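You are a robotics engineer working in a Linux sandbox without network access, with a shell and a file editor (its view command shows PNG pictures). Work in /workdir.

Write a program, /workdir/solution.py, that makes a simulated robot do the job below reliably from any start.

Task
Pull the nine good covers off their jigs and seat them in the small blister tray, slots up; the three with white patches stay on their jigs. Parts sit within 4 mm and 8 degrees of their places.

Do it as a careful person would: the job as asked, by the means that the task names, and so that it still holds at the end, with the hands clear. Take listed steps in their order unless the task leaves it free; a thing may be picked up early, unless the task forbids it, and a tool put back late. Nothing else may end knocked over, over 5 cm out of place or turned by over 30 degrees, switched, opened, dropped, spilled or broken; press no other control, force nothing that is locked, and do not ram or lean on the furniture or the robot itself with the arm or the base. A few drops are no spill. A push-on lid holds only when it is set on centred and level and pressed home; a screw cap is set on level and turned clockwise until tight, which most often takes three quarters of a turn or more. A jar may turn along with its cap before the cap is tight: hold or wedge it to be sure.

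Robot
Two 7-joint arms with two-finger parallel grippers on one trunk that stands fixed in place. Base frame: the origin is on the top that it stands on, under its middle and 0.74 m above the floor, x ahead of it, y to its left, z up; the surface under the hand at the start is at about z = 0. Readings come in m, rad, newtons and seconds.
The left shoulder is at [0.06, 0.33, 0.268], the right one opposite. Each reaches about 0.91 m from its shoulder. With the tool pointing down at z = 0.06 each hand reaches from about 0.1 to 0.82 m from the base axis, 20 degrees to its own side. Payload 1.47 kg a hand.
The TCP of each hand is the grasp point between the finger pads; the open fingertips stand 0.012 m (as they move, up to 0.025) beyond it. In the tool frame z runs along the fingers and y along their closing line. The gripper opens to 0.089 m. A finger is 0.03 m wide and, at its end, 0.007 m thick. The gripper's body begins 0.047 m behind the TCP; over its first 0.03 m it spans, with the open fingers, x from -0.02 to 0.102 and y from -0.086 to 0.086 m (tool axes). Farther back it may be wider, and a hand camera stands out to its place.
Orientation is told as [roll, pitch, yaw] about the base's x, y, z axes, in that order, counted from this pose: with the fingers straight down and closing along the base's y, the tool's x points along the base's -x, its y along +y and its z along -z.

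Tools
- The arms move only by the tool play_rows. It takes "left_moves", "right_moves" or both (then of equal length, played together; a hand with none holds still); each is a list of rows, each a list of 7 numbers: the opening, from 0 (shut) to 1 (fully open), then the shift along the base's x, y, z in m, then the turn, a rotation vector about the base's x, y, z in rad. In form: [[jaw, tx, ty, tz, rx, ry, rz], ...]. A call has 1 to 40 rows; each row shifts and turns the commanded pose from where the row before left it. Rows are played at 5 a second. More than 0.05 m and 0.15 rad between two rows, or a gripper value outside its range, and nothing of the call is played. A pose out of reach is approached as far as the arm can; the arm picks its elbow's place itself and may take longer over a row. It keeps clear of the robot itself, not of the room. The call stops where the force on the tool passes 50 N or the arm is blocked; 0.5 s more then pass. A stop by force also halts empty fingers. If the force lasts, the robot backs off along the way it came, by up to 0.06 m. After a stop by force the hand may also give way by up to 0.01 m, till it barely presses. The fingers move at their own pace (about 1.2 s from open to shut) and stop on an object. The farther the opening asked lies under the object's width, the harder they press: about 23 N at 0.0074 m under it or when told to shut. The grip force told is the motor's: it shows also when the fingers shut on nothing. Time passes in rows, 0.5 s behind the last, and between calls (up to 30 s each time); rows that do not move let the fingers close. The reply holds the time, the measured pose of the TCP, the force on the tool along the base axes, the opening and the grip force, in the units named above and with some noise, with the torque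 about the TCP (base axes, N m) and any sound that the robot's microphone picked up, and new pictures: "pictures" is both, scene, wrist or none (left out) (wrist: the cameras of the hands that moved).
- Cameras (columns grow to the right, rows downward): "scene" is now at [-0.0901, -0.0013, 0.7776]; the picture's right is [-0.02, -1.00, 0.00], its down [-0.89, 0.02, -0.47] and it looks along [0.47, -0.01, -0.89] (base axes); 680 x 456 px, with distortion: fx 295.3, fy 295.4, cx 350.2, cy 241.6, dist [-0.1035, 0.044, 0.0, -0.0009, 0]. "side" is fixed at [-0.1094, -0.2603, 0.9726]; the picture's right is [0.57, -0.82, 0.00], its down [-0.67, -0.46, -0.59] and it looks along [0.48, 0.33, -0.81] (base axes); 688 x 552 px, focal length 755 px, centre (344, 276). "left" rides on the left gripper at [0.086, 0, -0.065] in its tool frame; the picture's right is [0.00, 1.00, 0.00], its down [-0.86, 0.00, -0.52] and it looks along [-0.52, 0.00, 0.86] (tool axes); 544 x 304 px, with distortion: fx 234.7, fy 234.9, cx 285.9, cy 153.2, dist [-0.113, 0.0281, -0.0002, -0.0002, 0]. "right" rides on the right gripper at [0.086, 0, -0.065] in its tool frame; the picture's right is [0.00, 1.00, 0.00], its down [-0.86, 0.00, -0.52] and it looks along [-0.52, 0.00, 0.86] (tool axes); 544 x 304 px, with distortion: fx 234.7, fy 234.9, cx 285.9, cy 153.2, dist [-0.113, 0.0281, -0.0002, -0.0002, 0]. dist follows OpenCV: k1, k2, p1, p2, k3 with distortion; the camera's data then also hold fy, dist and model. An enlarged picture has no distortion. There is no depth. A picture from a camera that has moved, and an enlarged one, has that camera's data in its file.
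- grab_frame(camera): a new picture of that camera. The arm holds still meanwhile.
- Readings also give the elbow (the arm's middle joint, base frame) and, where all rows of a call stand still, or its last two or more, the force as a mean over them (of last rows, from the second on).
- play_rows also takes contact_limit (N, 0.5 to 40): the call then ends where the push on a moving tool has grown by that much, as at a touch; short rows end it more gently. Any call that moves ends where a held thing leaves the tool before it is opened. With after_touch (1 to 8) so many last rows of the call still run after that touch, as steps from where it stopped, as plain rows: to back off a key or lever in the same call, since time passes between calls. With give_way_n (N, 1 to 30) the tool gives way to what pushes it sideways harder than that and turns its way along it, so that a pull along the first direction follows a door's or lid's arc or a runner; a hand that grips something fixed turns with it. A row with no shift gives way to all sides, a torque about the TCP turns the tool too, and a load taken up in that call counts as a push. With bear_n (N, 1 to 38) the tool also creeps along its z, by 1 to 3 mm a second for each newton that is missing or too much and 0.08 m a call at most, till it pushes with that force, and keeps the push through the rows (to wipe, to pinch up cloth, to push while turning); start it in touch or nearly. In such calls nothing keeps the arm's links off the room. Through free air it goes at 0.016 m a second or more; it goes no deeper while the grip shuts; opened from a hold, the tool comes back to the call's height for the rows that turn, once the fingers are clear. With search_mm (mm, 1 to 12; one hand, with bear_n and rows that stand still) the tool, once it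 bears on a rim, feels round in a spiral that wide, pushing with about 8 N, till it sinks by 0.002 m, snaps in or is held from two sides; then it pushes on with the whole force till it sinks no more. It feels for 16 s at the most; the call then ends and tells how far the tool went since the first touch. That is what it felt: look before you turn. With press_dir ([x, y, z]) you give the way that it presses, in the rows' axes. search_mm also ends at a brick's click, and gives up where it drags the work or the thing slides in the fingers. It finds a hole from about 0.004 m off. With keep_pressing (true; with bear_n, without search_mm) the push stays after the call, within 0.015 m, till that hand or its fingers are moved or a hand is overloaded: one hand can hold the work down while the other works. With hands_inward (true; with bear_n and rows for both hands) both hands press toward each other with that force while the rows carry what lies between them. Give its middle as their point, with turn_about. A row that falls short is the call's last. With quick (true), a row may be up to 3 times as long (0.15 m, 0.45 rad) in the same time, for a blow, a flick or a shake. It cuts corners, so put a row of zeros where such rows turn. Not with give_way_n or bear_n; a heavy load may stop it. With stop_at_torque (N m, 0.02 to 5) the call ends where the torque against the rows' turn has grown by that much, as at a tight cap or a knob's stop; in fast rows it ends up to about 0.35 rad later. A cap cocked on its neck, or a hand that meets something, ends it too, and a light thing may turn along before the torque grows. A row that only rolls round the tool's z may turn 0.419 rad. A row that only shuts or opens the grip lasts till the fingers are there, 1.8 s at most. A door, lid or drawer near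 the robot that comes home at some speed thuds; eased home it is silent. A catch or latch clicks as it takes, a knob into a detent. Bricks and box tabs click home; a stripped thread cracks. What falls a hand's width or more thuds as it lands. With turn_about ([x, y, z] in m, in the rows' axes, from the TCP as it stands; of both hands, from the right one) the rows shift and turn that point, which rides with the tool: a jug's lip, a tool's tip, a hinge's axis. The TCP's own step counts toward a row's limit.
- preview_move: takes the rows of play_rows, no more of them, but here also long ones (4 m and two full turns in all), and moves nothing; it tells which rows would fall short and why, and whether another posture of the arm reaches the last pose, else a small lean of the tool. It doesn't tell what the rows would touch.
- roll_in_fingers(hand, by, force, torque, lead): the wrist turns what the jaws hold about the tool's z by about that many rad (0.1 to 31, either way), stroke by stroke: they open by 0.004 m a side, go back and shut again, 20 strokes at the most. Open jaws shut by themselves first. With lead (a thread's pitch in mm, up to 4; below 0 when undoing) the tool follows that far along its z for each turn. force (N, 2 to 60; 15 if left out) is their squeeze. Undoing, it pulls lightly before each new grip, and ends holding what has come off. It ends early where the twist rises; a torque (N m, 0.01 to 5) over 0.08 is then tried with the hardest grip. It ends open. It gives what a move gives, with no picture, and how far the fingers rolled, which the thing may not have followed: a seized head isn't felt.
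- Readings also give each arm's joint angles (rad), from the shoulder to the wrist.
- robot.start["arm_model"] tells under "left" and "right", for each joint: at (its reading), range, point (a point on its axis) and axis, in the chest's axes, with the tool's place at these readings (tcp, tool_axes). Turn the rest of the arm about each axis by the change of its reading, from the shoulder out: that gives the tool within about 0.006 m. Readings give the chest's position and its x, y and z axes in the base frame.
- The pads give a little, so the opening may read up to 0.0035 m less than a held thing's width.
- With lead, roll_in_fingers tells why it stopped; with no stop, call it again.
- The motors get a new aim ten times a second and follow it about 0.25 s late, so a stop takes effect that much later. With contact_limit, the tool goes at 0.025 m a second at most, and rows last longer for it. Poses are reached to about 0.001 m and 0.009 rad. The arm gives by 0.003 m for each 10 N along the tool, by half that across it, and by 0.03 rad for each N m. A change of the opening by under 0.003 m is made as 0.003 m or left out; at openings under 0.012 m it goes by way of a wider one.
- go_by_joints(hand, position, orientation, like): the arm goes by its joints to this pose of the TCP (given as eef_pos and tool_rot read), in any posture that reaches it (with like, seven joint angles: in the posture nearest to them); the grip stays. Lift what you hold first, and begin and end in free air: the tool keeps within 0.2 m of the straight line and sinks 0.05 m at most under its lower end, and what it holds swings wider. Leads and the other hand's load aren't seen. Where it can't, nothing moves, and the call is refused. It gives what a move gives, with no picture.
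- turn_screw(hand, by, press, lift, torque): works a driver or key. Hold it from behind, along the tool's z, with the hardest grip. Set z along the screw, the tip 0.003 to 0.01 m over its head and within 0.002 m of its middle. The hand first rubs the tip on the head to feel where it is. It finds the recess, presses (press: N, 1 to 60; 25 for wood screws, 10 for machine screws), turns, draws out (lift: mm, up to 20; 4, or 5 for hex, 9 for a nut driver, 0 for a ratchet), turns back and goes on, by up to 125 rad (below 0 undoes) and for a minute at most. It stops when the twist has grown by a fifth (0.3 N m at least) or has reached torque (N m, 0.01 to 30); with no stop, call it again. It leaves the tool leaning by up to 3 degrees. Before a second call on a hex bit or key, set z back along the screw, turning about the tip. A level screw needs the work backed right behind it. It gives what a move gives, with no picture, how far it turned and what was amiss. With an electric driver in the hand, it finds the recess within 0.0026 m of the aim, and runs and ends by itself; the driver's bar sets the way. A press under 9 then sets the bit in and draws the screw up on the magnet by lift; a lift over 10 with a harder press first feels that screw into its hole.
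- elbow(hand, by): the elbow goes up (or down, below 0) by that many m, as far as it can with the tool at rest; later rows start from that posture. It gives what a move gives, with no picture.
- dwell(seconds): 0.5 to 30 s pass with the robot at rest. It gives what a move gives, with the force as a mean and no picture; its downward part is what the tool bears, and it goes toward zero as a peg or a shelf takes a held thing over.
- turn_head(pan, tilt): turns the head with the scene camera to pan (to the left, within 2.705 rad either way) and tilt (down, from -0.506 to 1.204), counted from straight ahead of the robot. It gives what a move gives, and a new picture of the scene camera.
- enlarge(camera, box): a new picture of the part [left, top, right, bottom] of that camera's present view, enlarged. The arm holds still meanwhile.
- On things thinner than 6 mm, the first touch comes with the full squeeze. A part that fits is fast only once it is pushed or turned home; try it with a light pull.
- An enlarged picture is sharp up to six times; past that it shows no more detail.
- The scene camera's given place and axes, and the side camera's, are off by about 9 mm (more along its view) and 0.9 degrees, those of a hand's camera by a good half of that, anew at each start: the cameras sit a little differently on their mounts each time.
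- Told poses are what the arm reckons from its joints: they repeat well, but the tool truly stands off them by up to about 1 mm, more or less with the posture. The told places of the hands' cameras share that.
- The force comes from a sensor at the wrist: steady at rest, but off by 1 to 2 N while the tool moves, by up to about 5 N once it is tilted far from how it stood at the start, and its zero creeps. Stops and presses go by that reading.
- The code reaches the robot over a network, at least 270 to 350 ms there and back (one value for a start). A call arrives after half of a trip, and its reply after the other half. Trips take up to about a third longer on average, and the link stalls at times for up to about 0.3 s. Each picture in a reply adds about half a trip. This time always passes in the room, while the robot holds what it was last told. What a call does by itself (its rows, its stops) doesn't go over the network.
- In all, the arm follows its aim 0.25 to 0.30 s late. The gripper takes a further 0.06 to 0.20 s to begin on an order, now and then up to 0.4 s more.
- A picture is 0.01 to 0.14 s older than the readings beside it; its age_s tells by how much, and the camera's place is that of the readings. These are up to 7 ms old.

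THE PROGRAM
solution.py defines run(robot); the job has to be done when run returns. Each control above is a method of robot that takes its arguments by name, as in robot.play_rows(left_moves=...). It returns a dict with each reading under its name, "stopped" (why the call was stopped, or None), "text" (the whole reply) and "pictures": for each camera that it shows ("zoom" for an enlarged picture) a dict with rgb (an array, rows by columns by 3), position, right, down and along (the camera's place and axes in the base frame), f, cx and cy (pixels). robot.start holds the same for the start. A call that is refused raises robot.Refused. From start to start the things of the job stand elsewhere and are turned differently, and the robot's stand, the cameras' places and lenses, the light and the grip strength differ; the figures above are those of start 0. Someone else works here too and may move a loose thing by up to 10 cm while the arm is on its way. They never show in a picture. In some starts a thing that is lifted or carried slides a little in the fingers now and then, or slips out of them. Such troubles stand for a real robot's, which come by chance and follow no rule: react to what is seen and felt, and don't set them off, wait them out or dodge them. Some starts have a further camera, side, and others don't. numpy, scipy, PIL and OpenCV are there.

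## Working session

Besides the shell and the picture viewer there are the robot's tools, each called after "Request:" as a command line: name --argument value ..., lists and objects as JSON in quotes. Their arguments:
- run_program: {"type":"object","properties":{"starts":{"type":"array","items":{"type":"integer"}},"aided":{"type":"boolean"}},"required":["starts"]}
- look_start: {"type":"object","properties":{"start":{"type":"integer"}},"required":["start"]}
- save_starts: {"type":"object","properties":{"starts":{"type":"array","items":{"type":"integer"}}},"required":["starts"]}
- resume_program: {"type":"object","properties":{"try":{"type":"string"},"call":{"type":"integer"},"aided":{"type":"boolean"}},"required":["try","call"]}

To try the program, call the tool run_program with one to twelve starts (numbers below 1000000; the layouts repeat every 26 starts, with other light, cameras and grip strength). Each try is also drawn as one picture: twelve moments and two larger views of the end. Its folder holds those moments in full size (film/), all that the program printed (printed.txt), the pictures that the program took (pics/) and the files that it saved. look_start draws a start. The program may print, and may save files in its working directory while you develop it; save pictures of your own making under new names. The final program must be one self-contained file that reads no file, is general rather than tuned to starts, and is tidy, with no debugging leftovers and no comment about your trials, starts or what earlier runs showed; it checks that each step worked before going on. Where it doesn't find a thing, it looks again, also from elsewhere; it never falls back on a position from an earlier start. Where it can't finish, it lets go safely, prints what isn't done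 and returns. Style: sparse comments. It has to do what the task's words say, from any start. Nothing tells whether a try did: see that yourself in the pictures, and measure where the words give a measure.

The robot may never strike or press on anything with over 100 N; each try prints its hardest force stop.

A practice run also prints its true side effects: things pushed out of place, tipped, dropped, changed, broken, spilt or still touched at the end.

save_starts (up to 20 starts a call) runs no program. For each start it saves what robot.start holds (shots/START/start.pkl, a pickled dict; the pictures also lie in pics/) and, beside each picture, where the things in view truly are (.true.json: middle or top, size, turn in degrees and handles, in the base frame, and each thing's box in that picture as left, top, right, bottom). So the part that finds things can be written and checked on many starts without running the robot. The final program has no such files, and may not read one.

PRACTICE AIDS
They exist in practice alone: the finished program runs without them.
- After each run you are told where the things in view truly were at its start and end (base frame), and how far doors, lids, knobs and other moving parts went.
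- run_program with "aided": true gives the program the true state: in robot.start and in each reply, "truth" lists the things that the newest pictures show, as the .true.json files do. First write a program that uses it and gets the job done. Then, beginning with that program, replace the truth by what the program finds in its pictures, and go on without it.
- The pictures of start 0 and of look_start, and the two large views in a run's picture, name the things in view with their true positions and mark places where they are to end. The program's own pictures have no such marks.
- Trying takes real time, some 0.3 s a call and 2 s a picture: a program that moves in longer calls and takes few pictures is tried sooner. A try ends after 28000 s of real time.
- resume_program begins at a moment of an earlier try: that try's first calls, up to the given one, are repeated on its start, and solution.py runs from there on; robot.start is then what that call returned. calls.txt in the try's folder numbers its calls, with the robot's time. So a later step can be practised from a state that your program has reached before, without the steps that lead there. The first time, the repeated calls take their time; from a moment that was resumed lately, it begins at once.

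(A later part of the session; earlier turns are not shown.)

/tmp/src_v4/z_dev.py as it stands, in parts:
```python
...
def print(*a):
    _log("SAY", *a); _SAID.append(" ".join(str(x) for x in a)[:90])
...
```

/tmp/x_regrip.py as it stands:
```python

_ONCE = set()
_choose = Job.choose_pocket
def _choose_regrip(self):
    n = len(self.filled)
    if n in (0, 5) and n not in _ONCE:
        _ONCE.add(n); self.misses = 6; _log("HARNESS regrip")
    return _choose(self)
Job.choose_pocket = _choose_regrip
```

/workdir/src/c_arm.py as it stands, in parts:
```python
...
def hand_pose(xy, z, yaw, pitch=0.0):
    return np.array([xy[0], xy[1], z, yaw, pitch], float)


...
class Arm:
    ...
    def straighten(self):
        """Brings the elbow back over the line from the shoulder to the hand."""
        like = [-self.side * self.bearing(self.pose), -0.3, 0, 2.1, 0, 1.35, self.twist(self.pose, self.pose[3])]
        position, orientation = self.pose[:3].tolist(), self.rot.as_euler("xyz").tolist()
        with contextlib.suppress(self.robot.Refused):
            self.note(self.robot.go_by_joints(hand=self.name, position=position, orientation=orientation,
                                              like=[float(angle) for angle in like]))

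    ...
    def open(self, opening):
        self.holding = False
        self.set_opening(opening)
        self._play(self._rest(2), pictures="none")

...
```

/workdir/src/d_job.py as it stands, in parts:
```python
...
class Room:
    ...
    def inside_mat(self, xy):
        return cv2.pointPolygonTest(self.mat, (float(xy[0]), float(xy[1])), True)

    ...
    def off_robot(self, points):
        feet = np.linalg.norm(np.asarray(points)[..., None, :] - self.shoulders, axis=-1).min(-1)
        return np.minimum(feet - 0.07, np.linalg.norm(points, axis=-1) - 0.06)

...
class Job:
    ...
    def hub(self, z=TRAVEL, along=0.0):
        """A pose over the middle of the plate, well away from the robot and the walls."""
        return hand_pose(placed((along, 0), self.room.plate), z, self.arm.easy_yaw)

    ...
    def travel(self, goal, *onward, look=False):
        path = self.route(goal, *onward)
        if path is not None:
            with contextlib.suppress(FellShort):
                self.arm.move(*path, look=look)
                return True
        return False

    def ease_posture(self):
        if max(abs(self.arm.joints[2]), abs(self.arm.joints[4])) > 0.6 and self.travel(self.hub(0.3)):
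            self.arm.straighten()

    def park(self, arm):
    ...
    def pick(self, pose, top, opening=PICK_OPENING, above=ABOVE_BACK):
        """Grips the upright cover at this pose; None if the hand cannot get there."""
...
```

```bash
cd /workdir && python3 - <<'EOF'
p='src/d_job.py'; s=open(p).read()
a='''        if max(abs(self.arm.joints[2]), abs(self.arm.joints[4])) > 0.6 and self.travel(self.hub(0.3)):
            self.arm.straighten()
'''
assert s.count(a)==1
s=s.replace(a,'''        """Keeps the elbow from straying sideways, where it could meet a wall."""
        arm, room = self.arm, self.room
        if max(abs(arm.joints[2]), abs(arm.joints[4])) > 0.5:
            cramped = room.inside_mat(arm.pose) < 0.14 or room.off_robot(arm.pose[:2]) < 0.09
            if self.travel(self.hub(0.3) if cramped else hand_pose(arm.pose, max(arm.pose[2], 0.27), arm.pose[3])):
                arm.straighten()
''')
open(p,'w').write(s)
EOF
./build.sh dev /tmp/x_regrip.py
cat > tools/t_elbow.py <<'EOF'
import sys,re,numpy as np
for d in sys.argv[1:]:
    best=(0,0,0);mx3=0;n=0;on=False
    for l in open(d+'/log.txt'):
        n+='go_by_joints' in l
        on|=' pick(' in l
        m=re.match(r'\s*([\d.]+)\s+#\d+ ([lr]) \d+ \[([^\]]*)\].* J \[([^\]]*)\]',l)
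        if not m or not on: continue
        side=1 if m[2]=='l' else -1
        p=np.array(eval(m[3]));J=np.array(eval(m[4]))
        b=np.arctan2(p[1]-side*.33,p[0]-.06)
        lat=.3*np.sin(J[1])*np.sin(-side*J[0]-b)
        mx3=max(mx3,abs(J[2]))
        if abs(lat)>best[0]: best=(abs(lat),m[1],m[2])
    print(d[-3:],'%.2f'%best[0],best[2],'J3 %.1f'%mx3,'n',n,end=' | ')
EOF
```

```text
(no output)
```

Request:
run_program --starts '[103,129,110]' --aided true

```text
start 103: the program ran to its end; ended at 557 s after 296 calls; force stops 0; side effects: none; picture: runs/023_start103/film.png
truly, at the start (base frame, m): small blister tray middle [0.192, 0.171, 0.008], turned -105.0 degrees; good cover middle [0.389, 0.134, 0.124], turned -121.0 degrees; good cover middle [0.264, 0.01, 0.124], turned -130.0 degrees; good cover middle [0.202, -0.052, 0.124], turned -104.0 degrees; good cover middle [0.078, -0.177, 0.124], turned -162.0 degrees; good cover middle [0.445, 0.078, 0.124], turned -153.0 degrees; good cover middle [0.383, 0.015, 0.124], turned -127.0 degrees; good cover middle [0.321, -0.047, 0.124], turned -109.0 degrees; good cover middle [0.197, -0.171, 0.124], turned -165.0 degrees; good cover middle [0.134, -0.233, 0.124], turned -118.0 degrees; patchy cover middle [0.259, -0.109, 0.124], turned -141.0 degrees; trial jig middle [0.259, -0.109, 0.086], turned -141.0 degrees; trial jig middle [0.321, -0.047, 0.086], turned -109.0 degrees; trial jig middle [0.389, 0.134, 0.086], turned -121.0 degrees; trial jig middle [0.197, -0.171, 0.086], turned -165.0 degrees; patchy cover middle [0.327, 0.072, 0.124], turned -157.0 degrees
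truly, at the end (base frame, m): small blister tray middle [0.194, 0.173, 0.008], turned -105.0 degrees; good cover middle [0.192, 0.173, 0.02], turned -105.0 degrees; good cover middle [0.215, 0.252, 0.02], turned -105.0 degrees; good cover middle [0.214, 0.083, 0.02], turned -105.0 degrees; good cover middle [0.132, 0.106, 0.02], turned -105.0 degrees; good cover middle [0.174, 0.094, 0.02], turned -105.0 degrees; good cover middle [0.234, 0.163, 0.02], turned -103.0 degrees; good cover middle [0.256, 0.24, 0.02], turned -105.0 degrees; good cover middle [0.508, -0.005, 0.012], turned 127.0 degrees; good cover middle [0.154, 0.184, 0.02], turned -105.0 degrees; patchy cover middle [0.259, -0.109, 0.124], turned -141.0 degrees; trial jig middle [0.264, 0.01, 0.086], turned -130.0 degrees; trial jig middle [0.321, -0.047, 0.086], turned -109.0 degrees; trial jig middle [0.202, -0.052, 0.086], turned -104.0 degrees; trial jig middle [0.259, -0.109, 0.086], turned -141.0 degrees; patchy cover middle [0.327, 0.072, 0.124], turned -157.0 degrees
a cover slipped from the fingers | Not done: 1 of the 9 good covers are not in the tray, 0 of them still on jigs

start 129: the program ran to its end; ended at 446 s after 258 calls; force stops 0; side effects: none; picture: runs/023_start129/film.png
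truly, at the start (base frame, m): small blister tray middle [0.192, 0.171, 0.008], turned -105.0 degrees; good cover middle [0.389, 0.134, 0.124], turned -121.0 degrees; good cover middle [0.264, 0.01, 0.124], turned -130.0 degrees; good cover middle [0.202, -0.052, 0.124], turned -104.0 degrees; good cover middle [0.078, -0.177, 0.124], turned -162.0 degrees; good cover middle [0.445, 0.078, 0.124], turned -153.0 degrees; good cover middle [0.383, 0.015, 0.124], turned -127.0 degrees; good cover middle [0.321, -0.047, 0.124], turned -109.0 degrees; good cover middle [0.197, -0.171, 0.124], turned -165.0 degrees; good cover middle [0.134, -0.233, 0.124], turned -118.0 degrees; patchy cover middle [0.259, -0.109, 0.124], turned -141.0 degrees; trial jig middle [0.389, 0.134, 0.086], turned -121.0 degrees; patchy cover middle [0.327, 0.072, 0.124], turned -157.0 degrees; trial jig middle [0.321, -0.047, 0.086], turned -109.0 degrees; trial jig middle [0.259, -0.109, 0.086], turned -141.0 degrees; trial jig middle [0.327, 0.072, 0.086], turned -157.0 degrees
truly, at the end (base frame, m): small blister tray middle [0.194, 0.171, 0.008], turned -103.0 degrees; good cover middle [0.194, 0.17, 0.02], turned -101.0 degrees; good cover middle [0.217, 0.083, 0.02], turned -103.0 degrees; good cover middle [0.235, 0.161, 0.02], turned -102.0 degrees; good cover middle [0.153, 0.181, 0.02], turned -103.0 degrees; good cover middle [0.213, 0.25, 0.02], turned -103.0 degrees; good cover middle [0.254, 0.241, 0.02], turned -103.0 degrees; good cover middle [0.177, 0.092, 0.02], turned -103.0 degrees; good cover middle [0.135, 0.102, 0.02], turned -103.0 degrees; good cover middle [0.172, 0.26, 0.02], turned -103.0 degrees; patchy cover middle [0.259, -0.109, 0.124], turned -141.0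 degrees; trial jig middle [0.264, 0.01, 0.086], turned -130.0 degrees; trial jig middle [0.202, -0.052, 0.086], turned -104.0 degrees; trial jig middle [0.321, -0.047, 0.086], turned -109.0 degrees; trial jig middle [0.259, -0.109, 0.086], turned -141.0 degrees; patchy cover middle [0.327, 0.072, 0.124], turned -157.0 degrees
Done: all 9 good covers are seated in the tray

start 110: the program ran to its end; ended at 510 s after 285 calls; force stops 0; side effects: none; picture: runs/023_start110/film.png
truly, at the start (base frame, m): small blister tray middle [0.192, -0.12, 0.008], turned -108.0 degrees; good cover middle [0.33, 0.07, 0.124], turned -76.0 degrees; good cover middle [0.33, -0.106, 0.124], turned -85.0 degrees; good cover middle [0.33, -0.194, 0.124], turned -59.0 degrees; good cover middle [0.33, -0.37, 0.124], turned -117.0 degrees; good cover middle [0.41, 0.07, 0.124], turned -108.0 degrees; good cover middle [0.41, -0.018, 0.124], turned -82.0 degrees; good cover middle [0.41, -0.106, 0.124], turned -64.0 degrees; good cover middle [0.41, -0.282, 0.124], turned -120.0 degrees; good cover middle [0.41, -0.37, 0.124], turned -73.0 degrees; trial jig middle [0.41, -0.106, 0.086], turned -64.0 degrees; trial jig middle [0.41, -0.018, 0.086], turned -82.0 degrees; patchy cover middle [0.41, -0.194, 0.124], turned -96.0 degrees; trial jig middle [0.41, -0.194, 0.086], turned -96.0 degrees; trial jig middle [0.33, -0.106, 0.086], turned -85.0 degrees; patchy cover middle [0.33, -0.018, 0.124], turned -112.0 degrees
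truly, at the end (base frame, m): small blister tray middle [0.196, -0.116, 0.008], turned -109.0 degrees; good cover middle [0.209, -0.206, 0.02], turned -109.0 degrees; good cover middle [0.236, -0.13, 0.02], turned -109.0 degrees; good cover middle [0.196, -0.117, 0.02], turned -109.0 degrees; good cover middle [0.157, -0.102, 0.02], turned -109.0 degrees; good cover middle [0.223, -0.04, 0.02], turned -109.0 degrees; good cover middle [0.262, -0.055, 0.02], turned -109.0 degrees; good cover middle [0.17, -0.192, 0.02], turned -109.0 degrees; good cover middle [0.13, -0.178, 0.02], turned -110.0 degrees; good cover middle [0.183, -0.026, 0.02], turned -109.0 degrees; patchy cover middle [0.41, -0.194, 0.124], turned -96.0 degrees; trial jig middle [0.33, -0.106, 0.086], turned -85.0 degrees; trial jig middle [0.41, -0.106, 0.086], turned -64.0 degrees; trial jig middle [0.33, -0.194, 0.086], turned -59.0 degrees; trial jig middle [0.41, -0.194, 0.086], turned -96.0 degrees; patchy cover middle [0.33, -0.018, 0.124], turned -112.0 degrees
Done: all 9 good covers are seated in the tray
```

```bash
cd /workdir && ls && cat build.sh && wc -l src/*.py && python3 tools/rec.py runs/023_start103 | tail -60
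```

```text
__pycache__
build.sh
pics
runs
shots
solution.py
src
start0
tools
#!/bin/bash
# usage: build.sh [dev [extra.py]]
cd /workdir
cat src/a_*.py $(ls src/b_*.py 2>/dev/null) src/c_*.py src/d_*.py > solution.py
if [ "$1" = dev ]; then [ -n "$2" ] && cat $2 >> solution.py; cat src/y_trace.py src/z_dev.py >> solution.py; fi
python3 -m py_compile solution.py
  322 src/a_vision.py
  122 src/b_cover.py
  175 src/c_arm.py
  832 src/d_job.py
    4 src/y_trace.py
   65 src/z_dev.py
 1520 total
38 change_arm() -> None
53 HARNESS regrip
70 reach_in([ 0.36 -0.16 0.0368 -1.8406 0.05 ]) -> True
76 put_down() -> None
80    T (0.361, -0.159, 0.016) -106.0 t 0
99 fit 5 [0.36, -0.158, 0.016] [3.0, 0.0, 74.0]
124 sits_in_pocket(4) -> True
165 sits_in_pocket(0) -> True
191 sits_in_pocket(1) -> True
216 sits_in_pocket(2) -> True
243 sits_in_pocket(3) -> True
258 HARNESS regrip
273  #150 r 22 [0.458, -0.0378, 0.0979] [-0.009, 0.05, 2.197] F STOP stopped in row 22 (right hand): the held thing left the tool; the commanded pose is now the measured one
275 reach_in RAISED Dropped a cover slipped from the fingers
275 put_down RAISED Dropped a cover slipped from the fingers
275 SAY a cover slipped from the fingers
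280    T (0.508, -0.005, 0.012) 127.0 t 90
306 fit 7 [0.507, -0.005, 0.012] [266.0, -0.0, 128.0]
306 grip_loose -> None
338    T (0.203, 0.162, 0.019) -127.0 t 0
338    T (0.252, 0.228, 0.021) -126.0 t 0
338    T (0.19, 0.07, 0.019) -126.0 t 0
338    T (0.156, 0.096, 0.019) -126.0 t 0
338    T (0.238, 0.138, 0.019) -126.0 t 0
338    T (0.285, 0.202, 0.019) -127.0 t 0
338 sits_in_pocket(5) -> True
368    T (0.252, 0.228, 0.019) -126.0 t 0
368    T (0.286, 0.201, 0.019) -126.0 t 0
368 sits_in_pocket(6) -> True
399 sits_in_pocket(7) -> True
417 fit 2 [0.499, 0.0, 0.026] [12.0, -14.0, 134.0]
427 pick([0.4988 0.0002 2.3464], 0.0310) -> False
450 fit 5 [0.506, -0.005, 0.013] [273.0, -0.0, 128.0]
450 grip_loose -> None
484 change_arm() -> None
516 fit 6 [0.506, -0.005, 0.013] [271.0, -1.0, 128.0]
516 grip_loose -> None
556 SAY Not done: 1 of the 9 good covers are not in the tray, 0 of them still on jigs
```

```bash
cd /workdir && cat src/d_job.py
```

```text
# ---------------------------------------------------------------- room to work in

TRAVEL, PARKED = 0.205, 0.36
NEAREST, FARTHEST = 0.222, 0.675
ABOVE_BACK, DEEPEST_HOLD = 0.005, 0.003
PICK_OPENING, POCKET_OPENING = 0.045, 0.033
HAND_PLAN = np.array([[0.0, 0.036, 0.054], [0.0, 0.015, 0.068], [-0.025, 0.085, 0.018]])
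COVER_OUTLINE = outline((-LENGTH / 2, -WIDTH / 2), (LENGTH / 2, WIDTH / 2))
TRAY_OUTLINE = outline(-TRAY_HALF, TRAY_HALF, 0.02)
CELL = 0.01
TABLE = plane_grid(np.arange(-0.6, 1.0, CELL), np.arange(-0.8, 0.8, CELL))
PITCHES = np.linspace(-0.7, 1.1, 13)
NUDGES = 0.0015 * np.array([(0, 0), (0, 0), (1, 0), (-1, 0), (0, 1), (0, -1), (2, 0), (-2, 0)])


def pocket_pose(tray, k):
    return np.r_[placed(POCKETS[k], tray), tray[2]]


def back_near(view, pose, z, radius):
    backs = [back for back in find_backs(view, z) if apart(back["pose"], pose) < radius]
    return min(backs, key=lambda back: apart(back["pose"], pose), default=None)


def shows_cover(view, pose, z):
    orange, white = back_colours(view, pose, z)
    return orange > 0.5 and orange + white > 0.85


def is_seated(view, tray, k):
    back = back_near(view, pocket_pose(tray, k), SEAT_TOP, 0.004)
    return back is not None and abs(back["gap"] - SLOT_GAP) < 0.001 and abs(half_turn(back["pose"][2] - tray[2])) < 0.12


class Room:
    """The fixed things: mat, jigs and their plate, the arms' feet and the mast."""

    def __init__(self, view, shoulders):
        self.bare = np.zeros(TABLE.shape[:2], bool)
        self.note_mat(view)
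        self.mat = cv2.convexHull(np.r_[TABLE[self.bare], shoulders].astype(np.float32))
        self.shoulders = np.array(shoulders)
        self.jigs = np.zeros((0, 3))

    def note_mat(self, view):
        mat = view.sample(mat_and_tray(view)[0].astype(np.float32), at_height(TABLE, 0.0), 0.0) > 0.5
        self.bare |= binary_opening(mat, np.ones((4, 4)))

    def set_jigs(self, poses):
        self.jigs = np.array(poses)
        self.heads = np.concatenate([placed(COVER_OUTLINE, pose) for pose in poses])
        centre, size, angle = cv2.minAreaRect(np.float32(self.jigs[:, :2]))
        self.plate = np.r_[centre, np.radians(angle + 90 * (size[1] > size[0])) % np.pi]
        self.plate_half = np.sort(size)[::-1] / 2 + (0.04, 0.028)

    def inside_mat(self, xy):
        return cv2.pointPolygonTest(self.mat, (float(xy[0]), float(xy[1])), True)

    def off_plate(self, points):
        return (np.abs(turned(points - self.plate[:2], -self.plate[2])) - self.plate_half).max(-1)

    def off_robot(self, points):
        feet = np.linalg.norm(np.asarray(points)[..., None, :] - self.shoulders, axis=-1).min(-1)
        return np.minimum(feet - 0.07, np.linalg.norm(points, axis=-1) - 0.06)

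    def off_jigs(self, xy, yaw):
        """The gap between the jigs and a hand that goes straight down here."""
        heads = turned(self.heads - xy, -yaw)[:, None]
        return np.maximum(np.abs(heads[..., 0] - HAND_PLAN[:, 0]) - HAND_PLAN[:, 1],
                          np.abs(heads[..., 1]) - HAND_PLAN[:, 2]).min()

    def suits(self, arm, pose, top=SEAT_TOP, margin=0.0):
        """Whether the arm has room for a cover that stands at this pose."""
        own, other = apart(pose, arm.shoulder), apart(pose, arm.shoulder * (1, -1))
        on_jig = top > 0.1
        reach = min(own - (0.11 if on_jig else NEAREST), FARTHEST - own, other - 0.17, np.hypot(*pose[:2]) - 0.115,
                    *(apart(pose, spot) - 0.02 for spot in arm.unreached))
        gaps = (self.off_jigs(pose[:2], yaw) for yaw in arm.yaws(pose))
        return reach > margin and (on_jig or any(gap > 0.006 + margin for gap in gaps))

    def tray_gap(self, tray):
        points = placed(TRAY_OUTLINE, tray)
        return min(self.off_plate(points).min(), self.off_robot(points).min(), 0.008)

    def can_slide(self, arm, tray, goal, handle):
        least = min(self.tray_gap(tray), self.tray_gap(goal)) - 0.002
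        return all(self.tray_gap(pose) > least and self.suits(arm, pocket_pose(pose, handle))
                   for pose in np.linspace(goal, tray, 4, endpoint=False))


def fingertip(opening):
    """How far the fingertips stand beyond the grasp point."""
    return 0.0255 - 0.0128 * (opening / Arm.FULL_OPENING) ** 2.8


def hand_body(width, opening):
    """Points on a hand that opens so far to grip something of that width."""
    boxes = [(-0.030, 0.022, 0, 0.053, 0.047, 0.077), (-0.038, 0.038, 0, 0.055, 0.080, 0.170),
             (0.030, 0.056, 0, 0.018, 0.081, 0.112), (-0.080, -0.060, 0, 0.020, 0.052, 0.070),
             (-0.106, -0.035, 0, 0.020, 0.069, 0.115), (-0.045, 0.045, 0, 0.045, 0.170, 0.200),
             (-0.090, 0.090, 0, 0.090, 0.210, 0.280), (-0.016, 0.016, 0.030, 0.055 + 0.37 * opening, 0.030, 0.075),
             (-0.015, 0.015, opening / 2, opening / 2 + 0.016, 0.010, 0.030)]
    boxes += [(-0.015, 0.015, gap / 2, gap / 2 + 0.007, -fingertip(gap), 0.010) for gap in (width, opening)]
    points = np.concatenate([box_grid(box[::2], box[1::2], (5, 4, 4)) for box in boxes])
    return np.r_[points, points * (1, -1, 1)]


def tilt_at(back, pitch):
    """How far a held cover leans, its back pointing this way in the hand's frame, at that pitch of the hand."""
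    return np.arccos(np.clip(back[2] * np.cos(pitch) - back[0] * np.sin(pitch), -1, 1))


class Space:
    """The room in three dimensions: boxes round the known things, on the part of the table seen to be clear."""

    def __init__(self, room, top, tray, covers):
        self.room = room
        self.solid = [(jig, 0.038, 0.015, top - HEIGHT - 0.004, top + 0.002) for jig in room.jigs]
        self.solid += [(jig, 0.011, 0.011, 0.0, top - HEIGHT) for jig in room.jigs]
        self.solid += [(cover, 0.038, 0.014, 0.0, SEAT_TOP + 0.001) for cover in covers]
        self.flat = [(room.plate, *room.plate_half, 0.0, 0.018), (tray, *(TRAY_HALF + TRAY_DRAFT), 0.0, TRAY_RIM)]
        taken = (self.gaps(at_height(TABLE, 0.01)) < 0.009) | (room.off_robot(TABLE) < 0.02)
        self.clear = binary_closing(room.bare | taken, np.ones((9, 9)))
        self.leeway = distance_transform_edt(room.bare & ~taken) * CELL

    def corners(self):
        boxes = [(pose, box_grid((-x, -y, low), (x, y, high))) for pose, x, y, low, high in self.solid]
        return [np.c_[placed(box[:, :2], pose), box[:, 2]] for pose, box in boxes]

    def gaps(self, points):
        gaps = z = points[..., 2]
        for pose, x, y, low, high in self.solid + self.flat:
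            beside = np.abs(turned(points[..., :2] - pose[:2], -pose[2])) - (x, y)
            gaps = np.minimum(gaps, np.maximum.reduce([beside[..., 0], beside[..., 1], low - z, z - high]))
        return gaps

    def is_clear(self, points):
        cells = np.moveaxis((points[..., :2] - TABLE[0, 0]) / CELL, -1, 0)
        return map_coordinates(self.clear, cells, order=0)

    def admits(self, hand, body):
        """Whether the hand can come straight down, and then along its fingers, to this pose."""
        out = backed_off(hand)
        for pose in [*np.linspace(hand, out, 3, endpoint=False), *np.linspace(out, raised(out, TRAVEL), 6)]:
            points = carried(body, pose)
            if self.gaps(points).min() < 0.002 or not self.is_clear(points[points[:, 2] < 0.3]).all():
                return False
        return self.room.inside_mat(carried((0, 0, 0.3), hand)) > 0.14

    def grips(self, arm, cover):
        """Hand poses and widths to grip a cover that lies anyhow; first those that can stand it up best."""
        axes, shell, options = turn_of(cover).as_matrix().T, turn_of(cover).apply(SHELL), []
        along, up = plane_grid(np.arange(-0.025, 0.026, 0.005), np.arange(0.003, 0.03, 0.002)).reshape(-1, 2).T
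        for closing in axes[np.abs(axes[:, 2]) < 0.75]:
            for yaw, pitch in itertools.product(arm.yaws((*cover[:2], np.arctan2(closing[0], -closing[1]))), PITCHES):
                turn, shifts = Rot.from_euler("yz", (pitch, yaw)), np.c_[np.outer(along, heading(yaw)), up]
                (x, y, z), at = turn.inv().apply(shell).T, turn.inv().apply(shifts)
                width = np.ptp(y)
                body = hand_body(width, min(width + 0.015, Arm.FULL_OPENING))
                on_pad = (np.abs(x - at[:, :1]) < 0.014) & (z - at[:, 2:] > 0.002 - fingertip(width))
                bite = np.minimum(on_pad[:, y < y.min() + 0.003].sum(1), on_pad[:, y > y.max() - 0.003].sum(1))
                bite = (bite - 20 * np.abs(along)) * (cover[2] + up + turn.apply(body)[:, 2].min() > 0.002)
                for k in np.argsort(-bite)[:np.sum(bite > 3)]:
                    hand = np.r_[cover[:3] + shifts[k], yaw, pitch]
                    if self.admits(hand, body):
                        tilt = max(tilt_at(turn.inv().apply(axes[2]), PITCHES[1:-1]).min(), 0.1)
                        options.append((tilt + 3 / bite[k] + 0.1 * abs(pitch), hand, width))
                        break
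        return [option[1:] for option in sorted(options, key=lambda option: option[0])]

    def spots(self, arm):
        """Places on the bare mat to put a cover down, the roomiest and handiest first."""
        room, options, spots = self.room, [], []
        for xy, leeway in zip(TABLE[::2, ::2].reshape(-1, 2), self.leeway[::2, ::2].ravel()):
            if leeway > 0.05 and room.inside_mat(xy) > 0.14 and room.suits(arm, (*xy, 0), margin=0.01):
                awkward = max(abs(apart(xy, arm.shoulder) - 0.42) - 0.1, 0) + 0.3 * apart(xy, room.plate)
                options.append((awkward - min(leeway, 0.12) - min(room.inside_mat(xy), 0.25), xy))
        for _, xy in sorted(options, key=lambda option: option[0]):
            if all(apart(xy, spot) > 0.035 for spot in spots):
                spots.append(xy)
        return spots


# ---------------------------------------------------------------- the job

class Job:
    def __init__(self, robot):
        self.robot = robot
        self.arm, self.other = (Arm(robot, name) for name in SIDE)
        self.scene_mount = np.zeros(6)
        self.room = Room(View(robot.start["pictures"]["scene"]), [self.arm.shoulder, self.other.shoulder])
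        self.tray, self.top = None, JIG_TOP
        self.waiting, self.loose, self.stuck, self.filled = [], [], [], set()
        self.held, self.askew, self.slid = np.zeros(6), False, np.zeros(3)
        self.misses = self.fumbles = self.rounds = 0
        self.pocket_misses = [0] * len(POCKETS)

    # -------- looking around

    def scene(self):
        return View(self.robot.grab_frame(camera="scene")["pictures"]["scene"], self.scene_mount)

    def scene_backs(self, view):
        """Enlarges the orange parts of the scene picture; gives the enlargements that show covers."""
        mask = cv2.morphologyEx(is_orange(view.smooth(0.8)).astype(np.uint8), cv2.MORPH_OPEN, np.ones((4, 4), np.uint8))
        blobs = cv2.connectedComponentsWithStats(mask)[3][1:]
        blobs = blobs[np.linalg.norm(view.on_plane(blobs, JIG_TOP), axis=1) < 0.65]
        size, limit = np.array([170, 114]), np.array(view.rgb.shape[1::-1])
        zooms = []
        while len(blobs) and len(zooms) < 5:
            corners = np.array(list(itertools.product(blobs[:, 0] - 22, blobs[:, 1] - 22)))
            inside = (np.abs(blobs - corners[:, None] - size / 2) <= size / 2 - 21).all(-1)
            taken = inside[inside.sum(1).argmax()]
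            middle = (blobs[taken].min(0) + blobs[taken].max(0)) / 2
            corner = np.clip(middle - size / 2, 0, limit - size).astype(int)
            reply = self.robot.enlarge(camera="scene", box=[int(x) for x in (*corner, *(corner + size))])
            zooms.append(View(reply["pictures"]["zoom"]))
            zooms[-1].backs = find_backs(zooms[-1], JIG_TOP, 0.003)
            blobs = blobs[~taken]
        return [zoom for zoom in zooms if zoom.backs]

    def survey(self):
        """Finds jigs and tray roughly with the head's camera, and then exactly with the better placed hand's."""
        view = View(self.robot.start["pictures"]["scene"])
        for pan in (0.0, 0.6, -0.6, 0.0, None):
            zooms = self.scene_backs(view)
            rough = group_sightings(zooms, JIG_TOP, [])[0]
            if len(rough) >= 4:
                break
            if pan is None:
                raise Unfinished("the covers were not found")
            if pan == 0:
                self.park(self.arm)
                self.park(self.other)
            view = View(self.robot.turn_head(pan=pan, tilt=1.05)["pictures"]["scene"])
        self.room.set_jigs(rough)
        self.accept_tray(*search_tray(view))

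        def strain(arm):
            own = np.linalg.norm(self.room.jigs[:, :2] - arm.shoulder, axis=1)
            other = np.linalg.norm(self.room.jigs[:, :2] - arm.shoulder * (1, -1), axis=1)
            return own.max() + np.sum(other < 0.2)

        self.other, self.arm = sorted((self.arm, self.other), key=strain)
        self.change_arm()
        self.calibrate_scene(zooms)
        self.locate_tray()

    def calibrate_scene(self, zooms):
        seen = np.array([back["pose"][:2] for zoom in zooms for back in zoom.backs])
        jigs = cKDTree(self.room.jigs[:, :2])
        shifts = [jig - seen[0] for jig in jigs.data if apart(jig, seen[0]) < 0.055] + [np.zeros(2)]
        shift = min(shifts, key=lambda s: np.median(jigs.query(seen + s)[0]))
        _, sightings = group_sightings(zooms, self.top, self.room.jigs - np.r_[shift, 0])
        sightings = [s for s in sightings if s[1] < len(self.room.jigs)]
        if len(sightings) >= 4:
            self.scene_mount = adjust(zooms, self.room.jigs, sightings, self.top)[0]
            if self.tray is not None:
                self.tray[:2] += shift

    def calibrate(self):
        """Looks at the jigs from several sides, to place both the hand's camera and the covers."""
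        arm, room, first = self.arm, self.room, self.other.mount is None
        reach = room.plate_half[0] - 0.04
        stops = [(-0.5, -1.3, 0.4), (0.5, -1.3, 0.4), (0.5, 0.0, 0.45), (-0.5, 0.0, 0.0), (0.0, 1.3, 0.0)]
        spare = [(along, turn, pitch) for turn, pitch in ((-1.0, 0.2), (0.0, 0.3), (0.8, 0.2))
                 for along in (0.9, 0.0, -0.9, 1.3, -1.3)]
        views, yaws, found = [], [], []
        for index, (along, turn, pitch) in enumerate(stops + spare):
            target = np.r_[placed((along * reach, 0), room.plate), JIG_TOP]
            yaw = arm.easy_yaw + arm.side * turn
            yaw += arm.side * max(0, -2.7 - arm.twist(target, yaw))
            if self.travel(looking_at(target, yaw, pitch, 0.24), look=True):
                views.append(arm.view())
                views[-1].backs = find_backs(views[-1], JIG_TOP)
                yaws += [yaw] * (len(views[-1].backs) > first)
                room.note_mat(views[-1])
            if index < len(stops) - 1 or len(yaws) < 4 or np.ptp(yaws) < 1.2:
                continue
            poses, sightings = group_sightings(views, JIG_TOP, [] if first else room.jigs)
            if not first:
< truncated lines 284-516 >
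...elf.arm.pose[:3]
        return (TRAY_FLOOR - 0.003 < feet[:, 2].mean() and feet[:, 2].max() < TRAY_RIM - 0.0025
                and apart(feet.mean(0), pocket_pose(self.tray, k)) < 0.004)

    def seat_cover(self):
        """One try at a pocket; a cover that is badly held, or keeps missing, is put down to be gripped anew."""
        arm = self.arm
        self.ease_posture()
        k, seat = self.choose_pocket()
        hover = arm.pose[2]
        self.measure_held()
        if k is None or (self.held[2] > DEEPEST_HOLD or self.misses > 5) and self.space().spots(arm):
            return self.put_down()
        confirmed = self.confirm_tray()
        if not confirmed and (confirmed is False or not self.misses):
            self.misses += 1
            return self.locate_tray()
        seat = self.holding_at(pocket_pose(self.tray, k), SEAT_TOP, seat[3])
        seat[:2] += turned(NUDGES[self.pocket_misses[k] % len(NUDGES)], seat[3])
        entry = raised(seat, seat[2] + TRAY_RIM - TRAY_FLOOR + 0.006)
        arm.move(raised(seat, seat[2] + HEIGHT + 0.006))
        if arm.touch_down(entry, 0.005, 4):
            arm.settle(entry)
            arm.touch_down(raised(seat, seat[2] - 0.004), 0.0015, 3, enough=0.008)
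        if not self.sits_in_pocket(k):
            self.misses += 1
            self.pocket_misses[k] += 1
            arm.move(raised(arm.pose, hover), step=0.012)
            return self.locate_tray()
        self.let_go(k)

    def let_go(self, k):
        """Leaves the cover in pocket k, and checks from above that it is seated."""
        arm = self.arm
        arm.open(POCKET_OPENING)
        self.filled.add(k)
        self.misses = 0
        arm.move(raised(arm.pose, arm.pose[2] + 0.02), step=0.007)
        arm.move(raised(arm.pose, arm.pose[2] + 0.03), look=True)
        if not (self.confirm_tray() and is_seated(arm.view(), self.tray, k)):
            self.inspect()
        if k in self.filled:
            self.fumbles = 0

    def check_pocket(self, k):
        """Looks closely whether a cover is seated in pocket k."""
        arm, pocket = self.arm, pocket_pose(self.tray, k)
        for yaw in arm.yaws(pocket):
            if not self.travel(hand_pose(pocket, TRAVEL, yaw), look=True):
                continue
            close = hand_pose(pocket, 0.09, yaw)
            if (not is_seated(arm.view(), self.tray, k) and self.room.suits(arm, pocket)
                    and self.room.off_jigs(pocket[:2], yaw) > 0.005 and arm.reaches(close)):
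                arm.touch_down(close, 0.005, 5)
            if is_seated(arm.view(), self.tray, k):
                return True
        return False

    def inspect(self):
        """Looks over the tray; a cover that is not seated where it was left counts as loose."""
        view = self.locate_tray()
        hiding = self.loose + self.stuck
        for k in sorted(self.filled):
            pocket = pocket_pose(self.tray, k)
            hidden = any(apart(pocket, xy) < 0.07 for xy in hiding)
            if not (hidden or is_seated(view, self.tray, k) or self.check_pocket(k)):
                self.filled.remove(k)
                self.loose.append(pocket[:2])

    # -------- sliding the tray

    def handles(self, pockets):
        """Those of the pockets that the arm has room for, the middle ones first."""
        usable = [k for k in pockets if self.room.suits(self.arm, pocket_pose(self.tray, k))]
        return sorted(usable, key=lambda k: np.linalg.norm(POCKETS[k]))

    def better_places(self):
        """Tray poses that let all the rest be done, the nearest first."""
        steps, least = np.arange(-0.14, 0.141, 0.01), self.room.tray_gap(self.tray) - 0.002
        moves = np.array(list(itertools.product(steps, steps, np.radians([0, -12, 12, -24, 24]))))
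        goals = self.tray + moves[np.argsort(np.hypot(moves[:, 0], moves[:, 1]) + 0.25 * np.abs(moves[:, 2]))]
        return (goal for goal in goals if self.room.tray_gap(goal) > least and None not in self.share(goal, 0.008))

    def find_slide(self, goals, pockets):
        """The first of the goals that the tray can be drawn to, and the pocket to draw it by."""
        handles = self.handles(pockets)
        slides = ((goal, k) for goal in (goals if handles else ()) for k in handles)
        return next((slide for slide in slides if self.room.can_slide(self.arm, self.tray, *slide)), None)

    def slide_tray(self, goals):
        """Draws the tray by a seated cover to one of the goals; False if there is no way to try that."""
        arm, start, slide = self.arm, self.tray, self.find_slide(goals, self.filled)
        if slide is None:
            return False
        goal, k = slide
        if self.pick(pocket_pose(start, k), SEAT_TOP, POCKET_OPENING, 0.009):
            offset = arm.pose - hand_pose(pocket_pose(start, k), -0.001, start[2])
            path = [hand_pose(pocket_pose(tray, k), 0, tray[2]) + offset for tray in np.linspace(start, goal, 4)]
            if not arm.reaches(*path) or arm.move(*path, step=0.005, touch=8):
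                arm.unreached.append(path[-1])
            self.tray = start + (goal - start) * apart(arm.pose, path[0]) / max(apart(path[-1], path[0]), 1e-3)
            arm.open(POCKET_OPENING)
            arm.move(raised(arm.pose, arm.pose[2] + 0.02), step=0.007)
            self.slid += self.tray - start
        self.inspect()
        return True

    def put_tray_back(self):
        """Slides the tray toward its place if it was drawn far from there; True if it tried."""
        if np.hypot(*self.slid[:2]) < 0.03 and abs(self.slid[2]) < 0.25:
            return False
        for arm in (self.arm, self.other):
            if arm is not self.arm and arm.mount is not None:
                self.change_arm()
                self.locate_tray()
            if self.slide_tray([self.tray - share * self.slid for share in (1.0, 0.9, 0.8, 0.65, 0.5)]):
                return True
        return False

    # -------- loose covers

    def space(self):
        standing = [cover["pose"] for cover in self.waiting if cover["top"] < 0.1]
        return Space(self.room, self.top, self.tray, standing + [pocket_pose(self.tray, k) for k in self.filled])

    def look_around(self, xy):
        """Pictures of this place from all the sides that the hand can get to."""
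        arm, room, known, sights = self.arm, self.room, self.space().corners(), []
        arm.set_opening(arm.FULL_OPENING)
        for yaw in sorted(arm.yaws((*xy, room.plate[2]), np.pi / 3)):
            self.ease_posture()
            poses = [hand_pose(xy - back * heading(yaw), TRAVEL, yaw) for back in (0.12, 0.05, 0.0)]
            poses = [pose for pose in poses if room.inside_mat(pose) > 0.14 and room.off_robot(pose[:2]) > 0.09]
            if any(self.travel(pose, look=True) for pose in poses):
                sights.append(Sight(arm.view(), known))
                room.note_mat(sights[-1].view)
        return sights

    def orange_spot(self, sights, passed):
        """The place with most orange that no known thing accounts for; None if there is hardly any."""
        grid = at_height(plane_grid(np.arange(-0.3, 0.8, 0.003), np.arange(-0.7, 0.7, 0.003)), 0.02)
        orange = sum((sight.view.sample(np.maximum(sight.orange, 0), grid, 0.0) for sight in sights), 0 * grid[..., 0])
        area = uniform_filter(orange, 17) * 0.05 ** 2 * self.space().is_clear(grid)
        for xy in passed:
            area[np.linalg.norm(grid[..., :2] - xy, axis=-1) < 0.045] = 0
        return grid[np.unravel_index(area.argmax(), area.shape)] if area.max() > 2e-4 else None

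    def find_loose(self, hint):
        """Searches there and then round the jigs and the tray; gives the pose of a cover's centre, or None."""
        passed = list(self.stuck)
        around = placed(self.room.plate_half * [(1, 1), (-1, 1), (-1, -1), (1, -1)], self.room.plate)
        for xy in [hint, *sorted([self.tray[:2], self.room.plate[:2], *around], key=lambda xy: apart(xy, hint))]:
            sights = self.look_around(xy)
            for _ in range(2):
                near = self.orange_spot(sights, passed)
                if near is None:
                    break
                cover = fit_loose(sights + (self.look_around(near[:2]) if apart(near, xy) > 0.05 else []), near)
                if cover is not None:
                    return cover
                passed.append(near[:2])
        return None

    def reach_in(self, hand):
        """Goes gently down, and then along the fingers, to this pose; None if the arm cannot reach it."""
        arm, out = self.arm, backed_off(hand)
        self.ease_posture()
        if self.travel(raised(out, TRAVEL), out, hand):
            with contextlib.suppress(FellShort):
                return arm.touch_down(out, 0.005, 5) and arm.touch_down(hand, 0.004, 3, enough=0.004)
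            self.back_out(hand)
        return None

    def back_out(self, hand):
        with contextlib.suppress(FellShort):
            if self.arm.pose[2] < backed_off(hand)[2]:
                self.arm.move(backed_off(hand), step=0.008)
            self.arm.move(raised(self.arm.pose, TRAVEL), step=0.02)

    def grip_loose(self, cover):
        """Tries to pick up a cover that lies anyhow."""
        arm = self.arm
        grips = self.space().grips(arm, cover)
        for hand, width in grips[self.misses:] + grips[:self.misses]:
            arm.set_opening(width + 0.015)
            there = self.reach_in(hand)
            if there is None:
                continue
            if there and arm.close(width, 0.010):
                inverse, back = attitude(arm.pose).inv(), posed((0, 0, HEIGHT / 2), cover) - arm.pose[:3]
                self.held = np.r_[inverse.apply(back), (inverse * turn_of(cover)).as_euler("xyz")]
                self.askew, self.misses = True, 0
                self.loose.pop()
            else:
                arm.open(width + 0.015)
                self.misses += 1
            return self.back_out(hand)
        self.leave_loose()

    def leave_loose(self):
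        self.stuck.append(self.loose.pop())
        self.fumbles = 0

    def put_down(self):
        """Sets the held cover on the bare mat, as nearly upright as the hand can turn it."""
        arm, space, back = self.arm, self.space(), turn_of(self.held).apply((0, 0, 1))
        opening = min(arm.opening + 0.015, arm.FULL_OPENING)
        body, cover = hand_body(arm.opening, opening), posed(ENDS, self.held)
        for pitch, xy in itertools.product(sorted(PITCHES, key=lambda pitch: tilt_at(back, pitch)), space.spots(arm)):
            for yaw in arm.yaws((*xy, arm.bearing(xy)), np.pi / 4):
                hand = hand_pose(xy, 0, yaw, pitch)
                hand[2] = max(-carried(cover, hand)[:, 2].min(), 0.003 - carried(body, hand)[:, 2].min())
                again = hand_pose(xy, 0.03, yaw, PITCHES[0 if pitch > 0 else -1] * (tilt_at(back, pitch) > 0.3))
                there = self.reach_in(hand) if space.admits(hand, body) and space.admits(again, body) else None
                if there or there is False and arm.pose[2] < hand[2] + 0.012:
                    arm.open(opening)
                    self.loose.append(xy)
                    return self.back_out(hand)
                if there is False:
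                    self.back_out(hand)
        raise Unfinished("there is no place to put the cover down")

    def fetch_loose(self):
        """One step toward having a loose cover stand on the mat, where it can be picked like the others."""
        if not self.space().spots(self.arm) and self.space().spots(self.other):
            self.change_arm()
        self.ease_posture()
        self.locate_tray()
        self.fumbles += 1
        cover = self.find_loose(self.loose[-1])
        if cover is None:
            return self.leave_loose()
        (x, y, _), _, (_, _, upright) = turn_of(cover).as_matrix().T
        pose, self.loose[-1] = np.r_[cover[:2], np.arctan2(y, x)], cover[:2]
        pockets = [k for k in self.empty_pockets() if apart(pose, pocket_pose(self.tray, k)) < 0.008]
        if upright > 0.85 and pockets and self.check_pocket(pockets[0]):
            self.filled.add(pockets[0])
            self.loose.pop()
        elif self.fumbles > 9:
            self.leave_loose()
        elif upright > 0.85 and self.room.suits(self.arm, pose) and self.stands_on_mat(pose):
            self.waiting.append(dict(pose=pose, top=HEIGHT, tries=0))
            self.loose.pop()
        else:
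            self.grip_loose(cover)

    def stands_on_mat(self, pose):
        return self.space().gaps(at_height(placed(1.3 * COVER_OUTLINE, pose), 0.01)).min() > 0.008

    # -------- all of it

    def step(self):
        """Does the next thing that is due; False when nothing is left."""
        if self.arm.holding and self.askew:
            self.put_down()
        elif self.arm.holding:
            self.seat_cover()
        elif self.loose:
            self.fetch_loose()
        elif self.waiting:
            self.next_cover()
        elif self.stuck and self.rounds < 2:
            self.loose, self.stuck, self.rounds = self.stuck, [], self.rounds + 1
            if self.rounds == 2 and apart(self.loose[-1], self.other.shoulder) < FARTHEST:
                self.change_arm()
        elif not self.put_tray_back():
            self.inspect()
            return bool(self.loose)
        return True

    def work(self):
        self.survey()
        troubles = 0
        for _ in range(120):
            try:
                if not self.step():
                    return
            except Dropped as trouble:
                print(trouble)
                self.loose.append(self.arm.pose[:2])
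            except Trouble as trouble:
                print(trouble)
                troubles += 1
                if troubles > 6:
                    break
        raise Unfinished("too many steps went wrong")

    def finish(self):
        """Lets go of what is still held, and takes the hand clear."""
        arm = self.arm
        with contextlib.suppress(Trouble, Unfinished):
            if arm.holding:
                self.put_down()
        if arm.holding:
            arm.touch_down(raised(arm.pose, 0.03), 0.005, 3)
            arm.open(arm.opening + 0.01)
        if arm.pose[2] < TRAVEL:
            arm.move(raised(arm.pose, TRAVEL), step=0.02)
        if len(self.room.jigs):
            self.travel(self.hub(0.3))

    def report(self):
        missing, on_jigs = GOOD - len(self.filled), sum(cover["top"] > 0.1 for cover in self.waiting)
        if missing:
            print(f"Not done: {missing} of the {GOOD} good covers are not in the tray, {on_jigs} of them still on jigs")
        else:
            print(f"Done: all {GOOD} good covers are seated in the tray")


def run(robot):
    job = Job(robot)
    for stage in (job.work, job.finish):
        try:
            stage()
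        except (Trouble, Unfinished, robot.Refused) as trouble:
            print("Stopped:", trouble)
    job.report()
```

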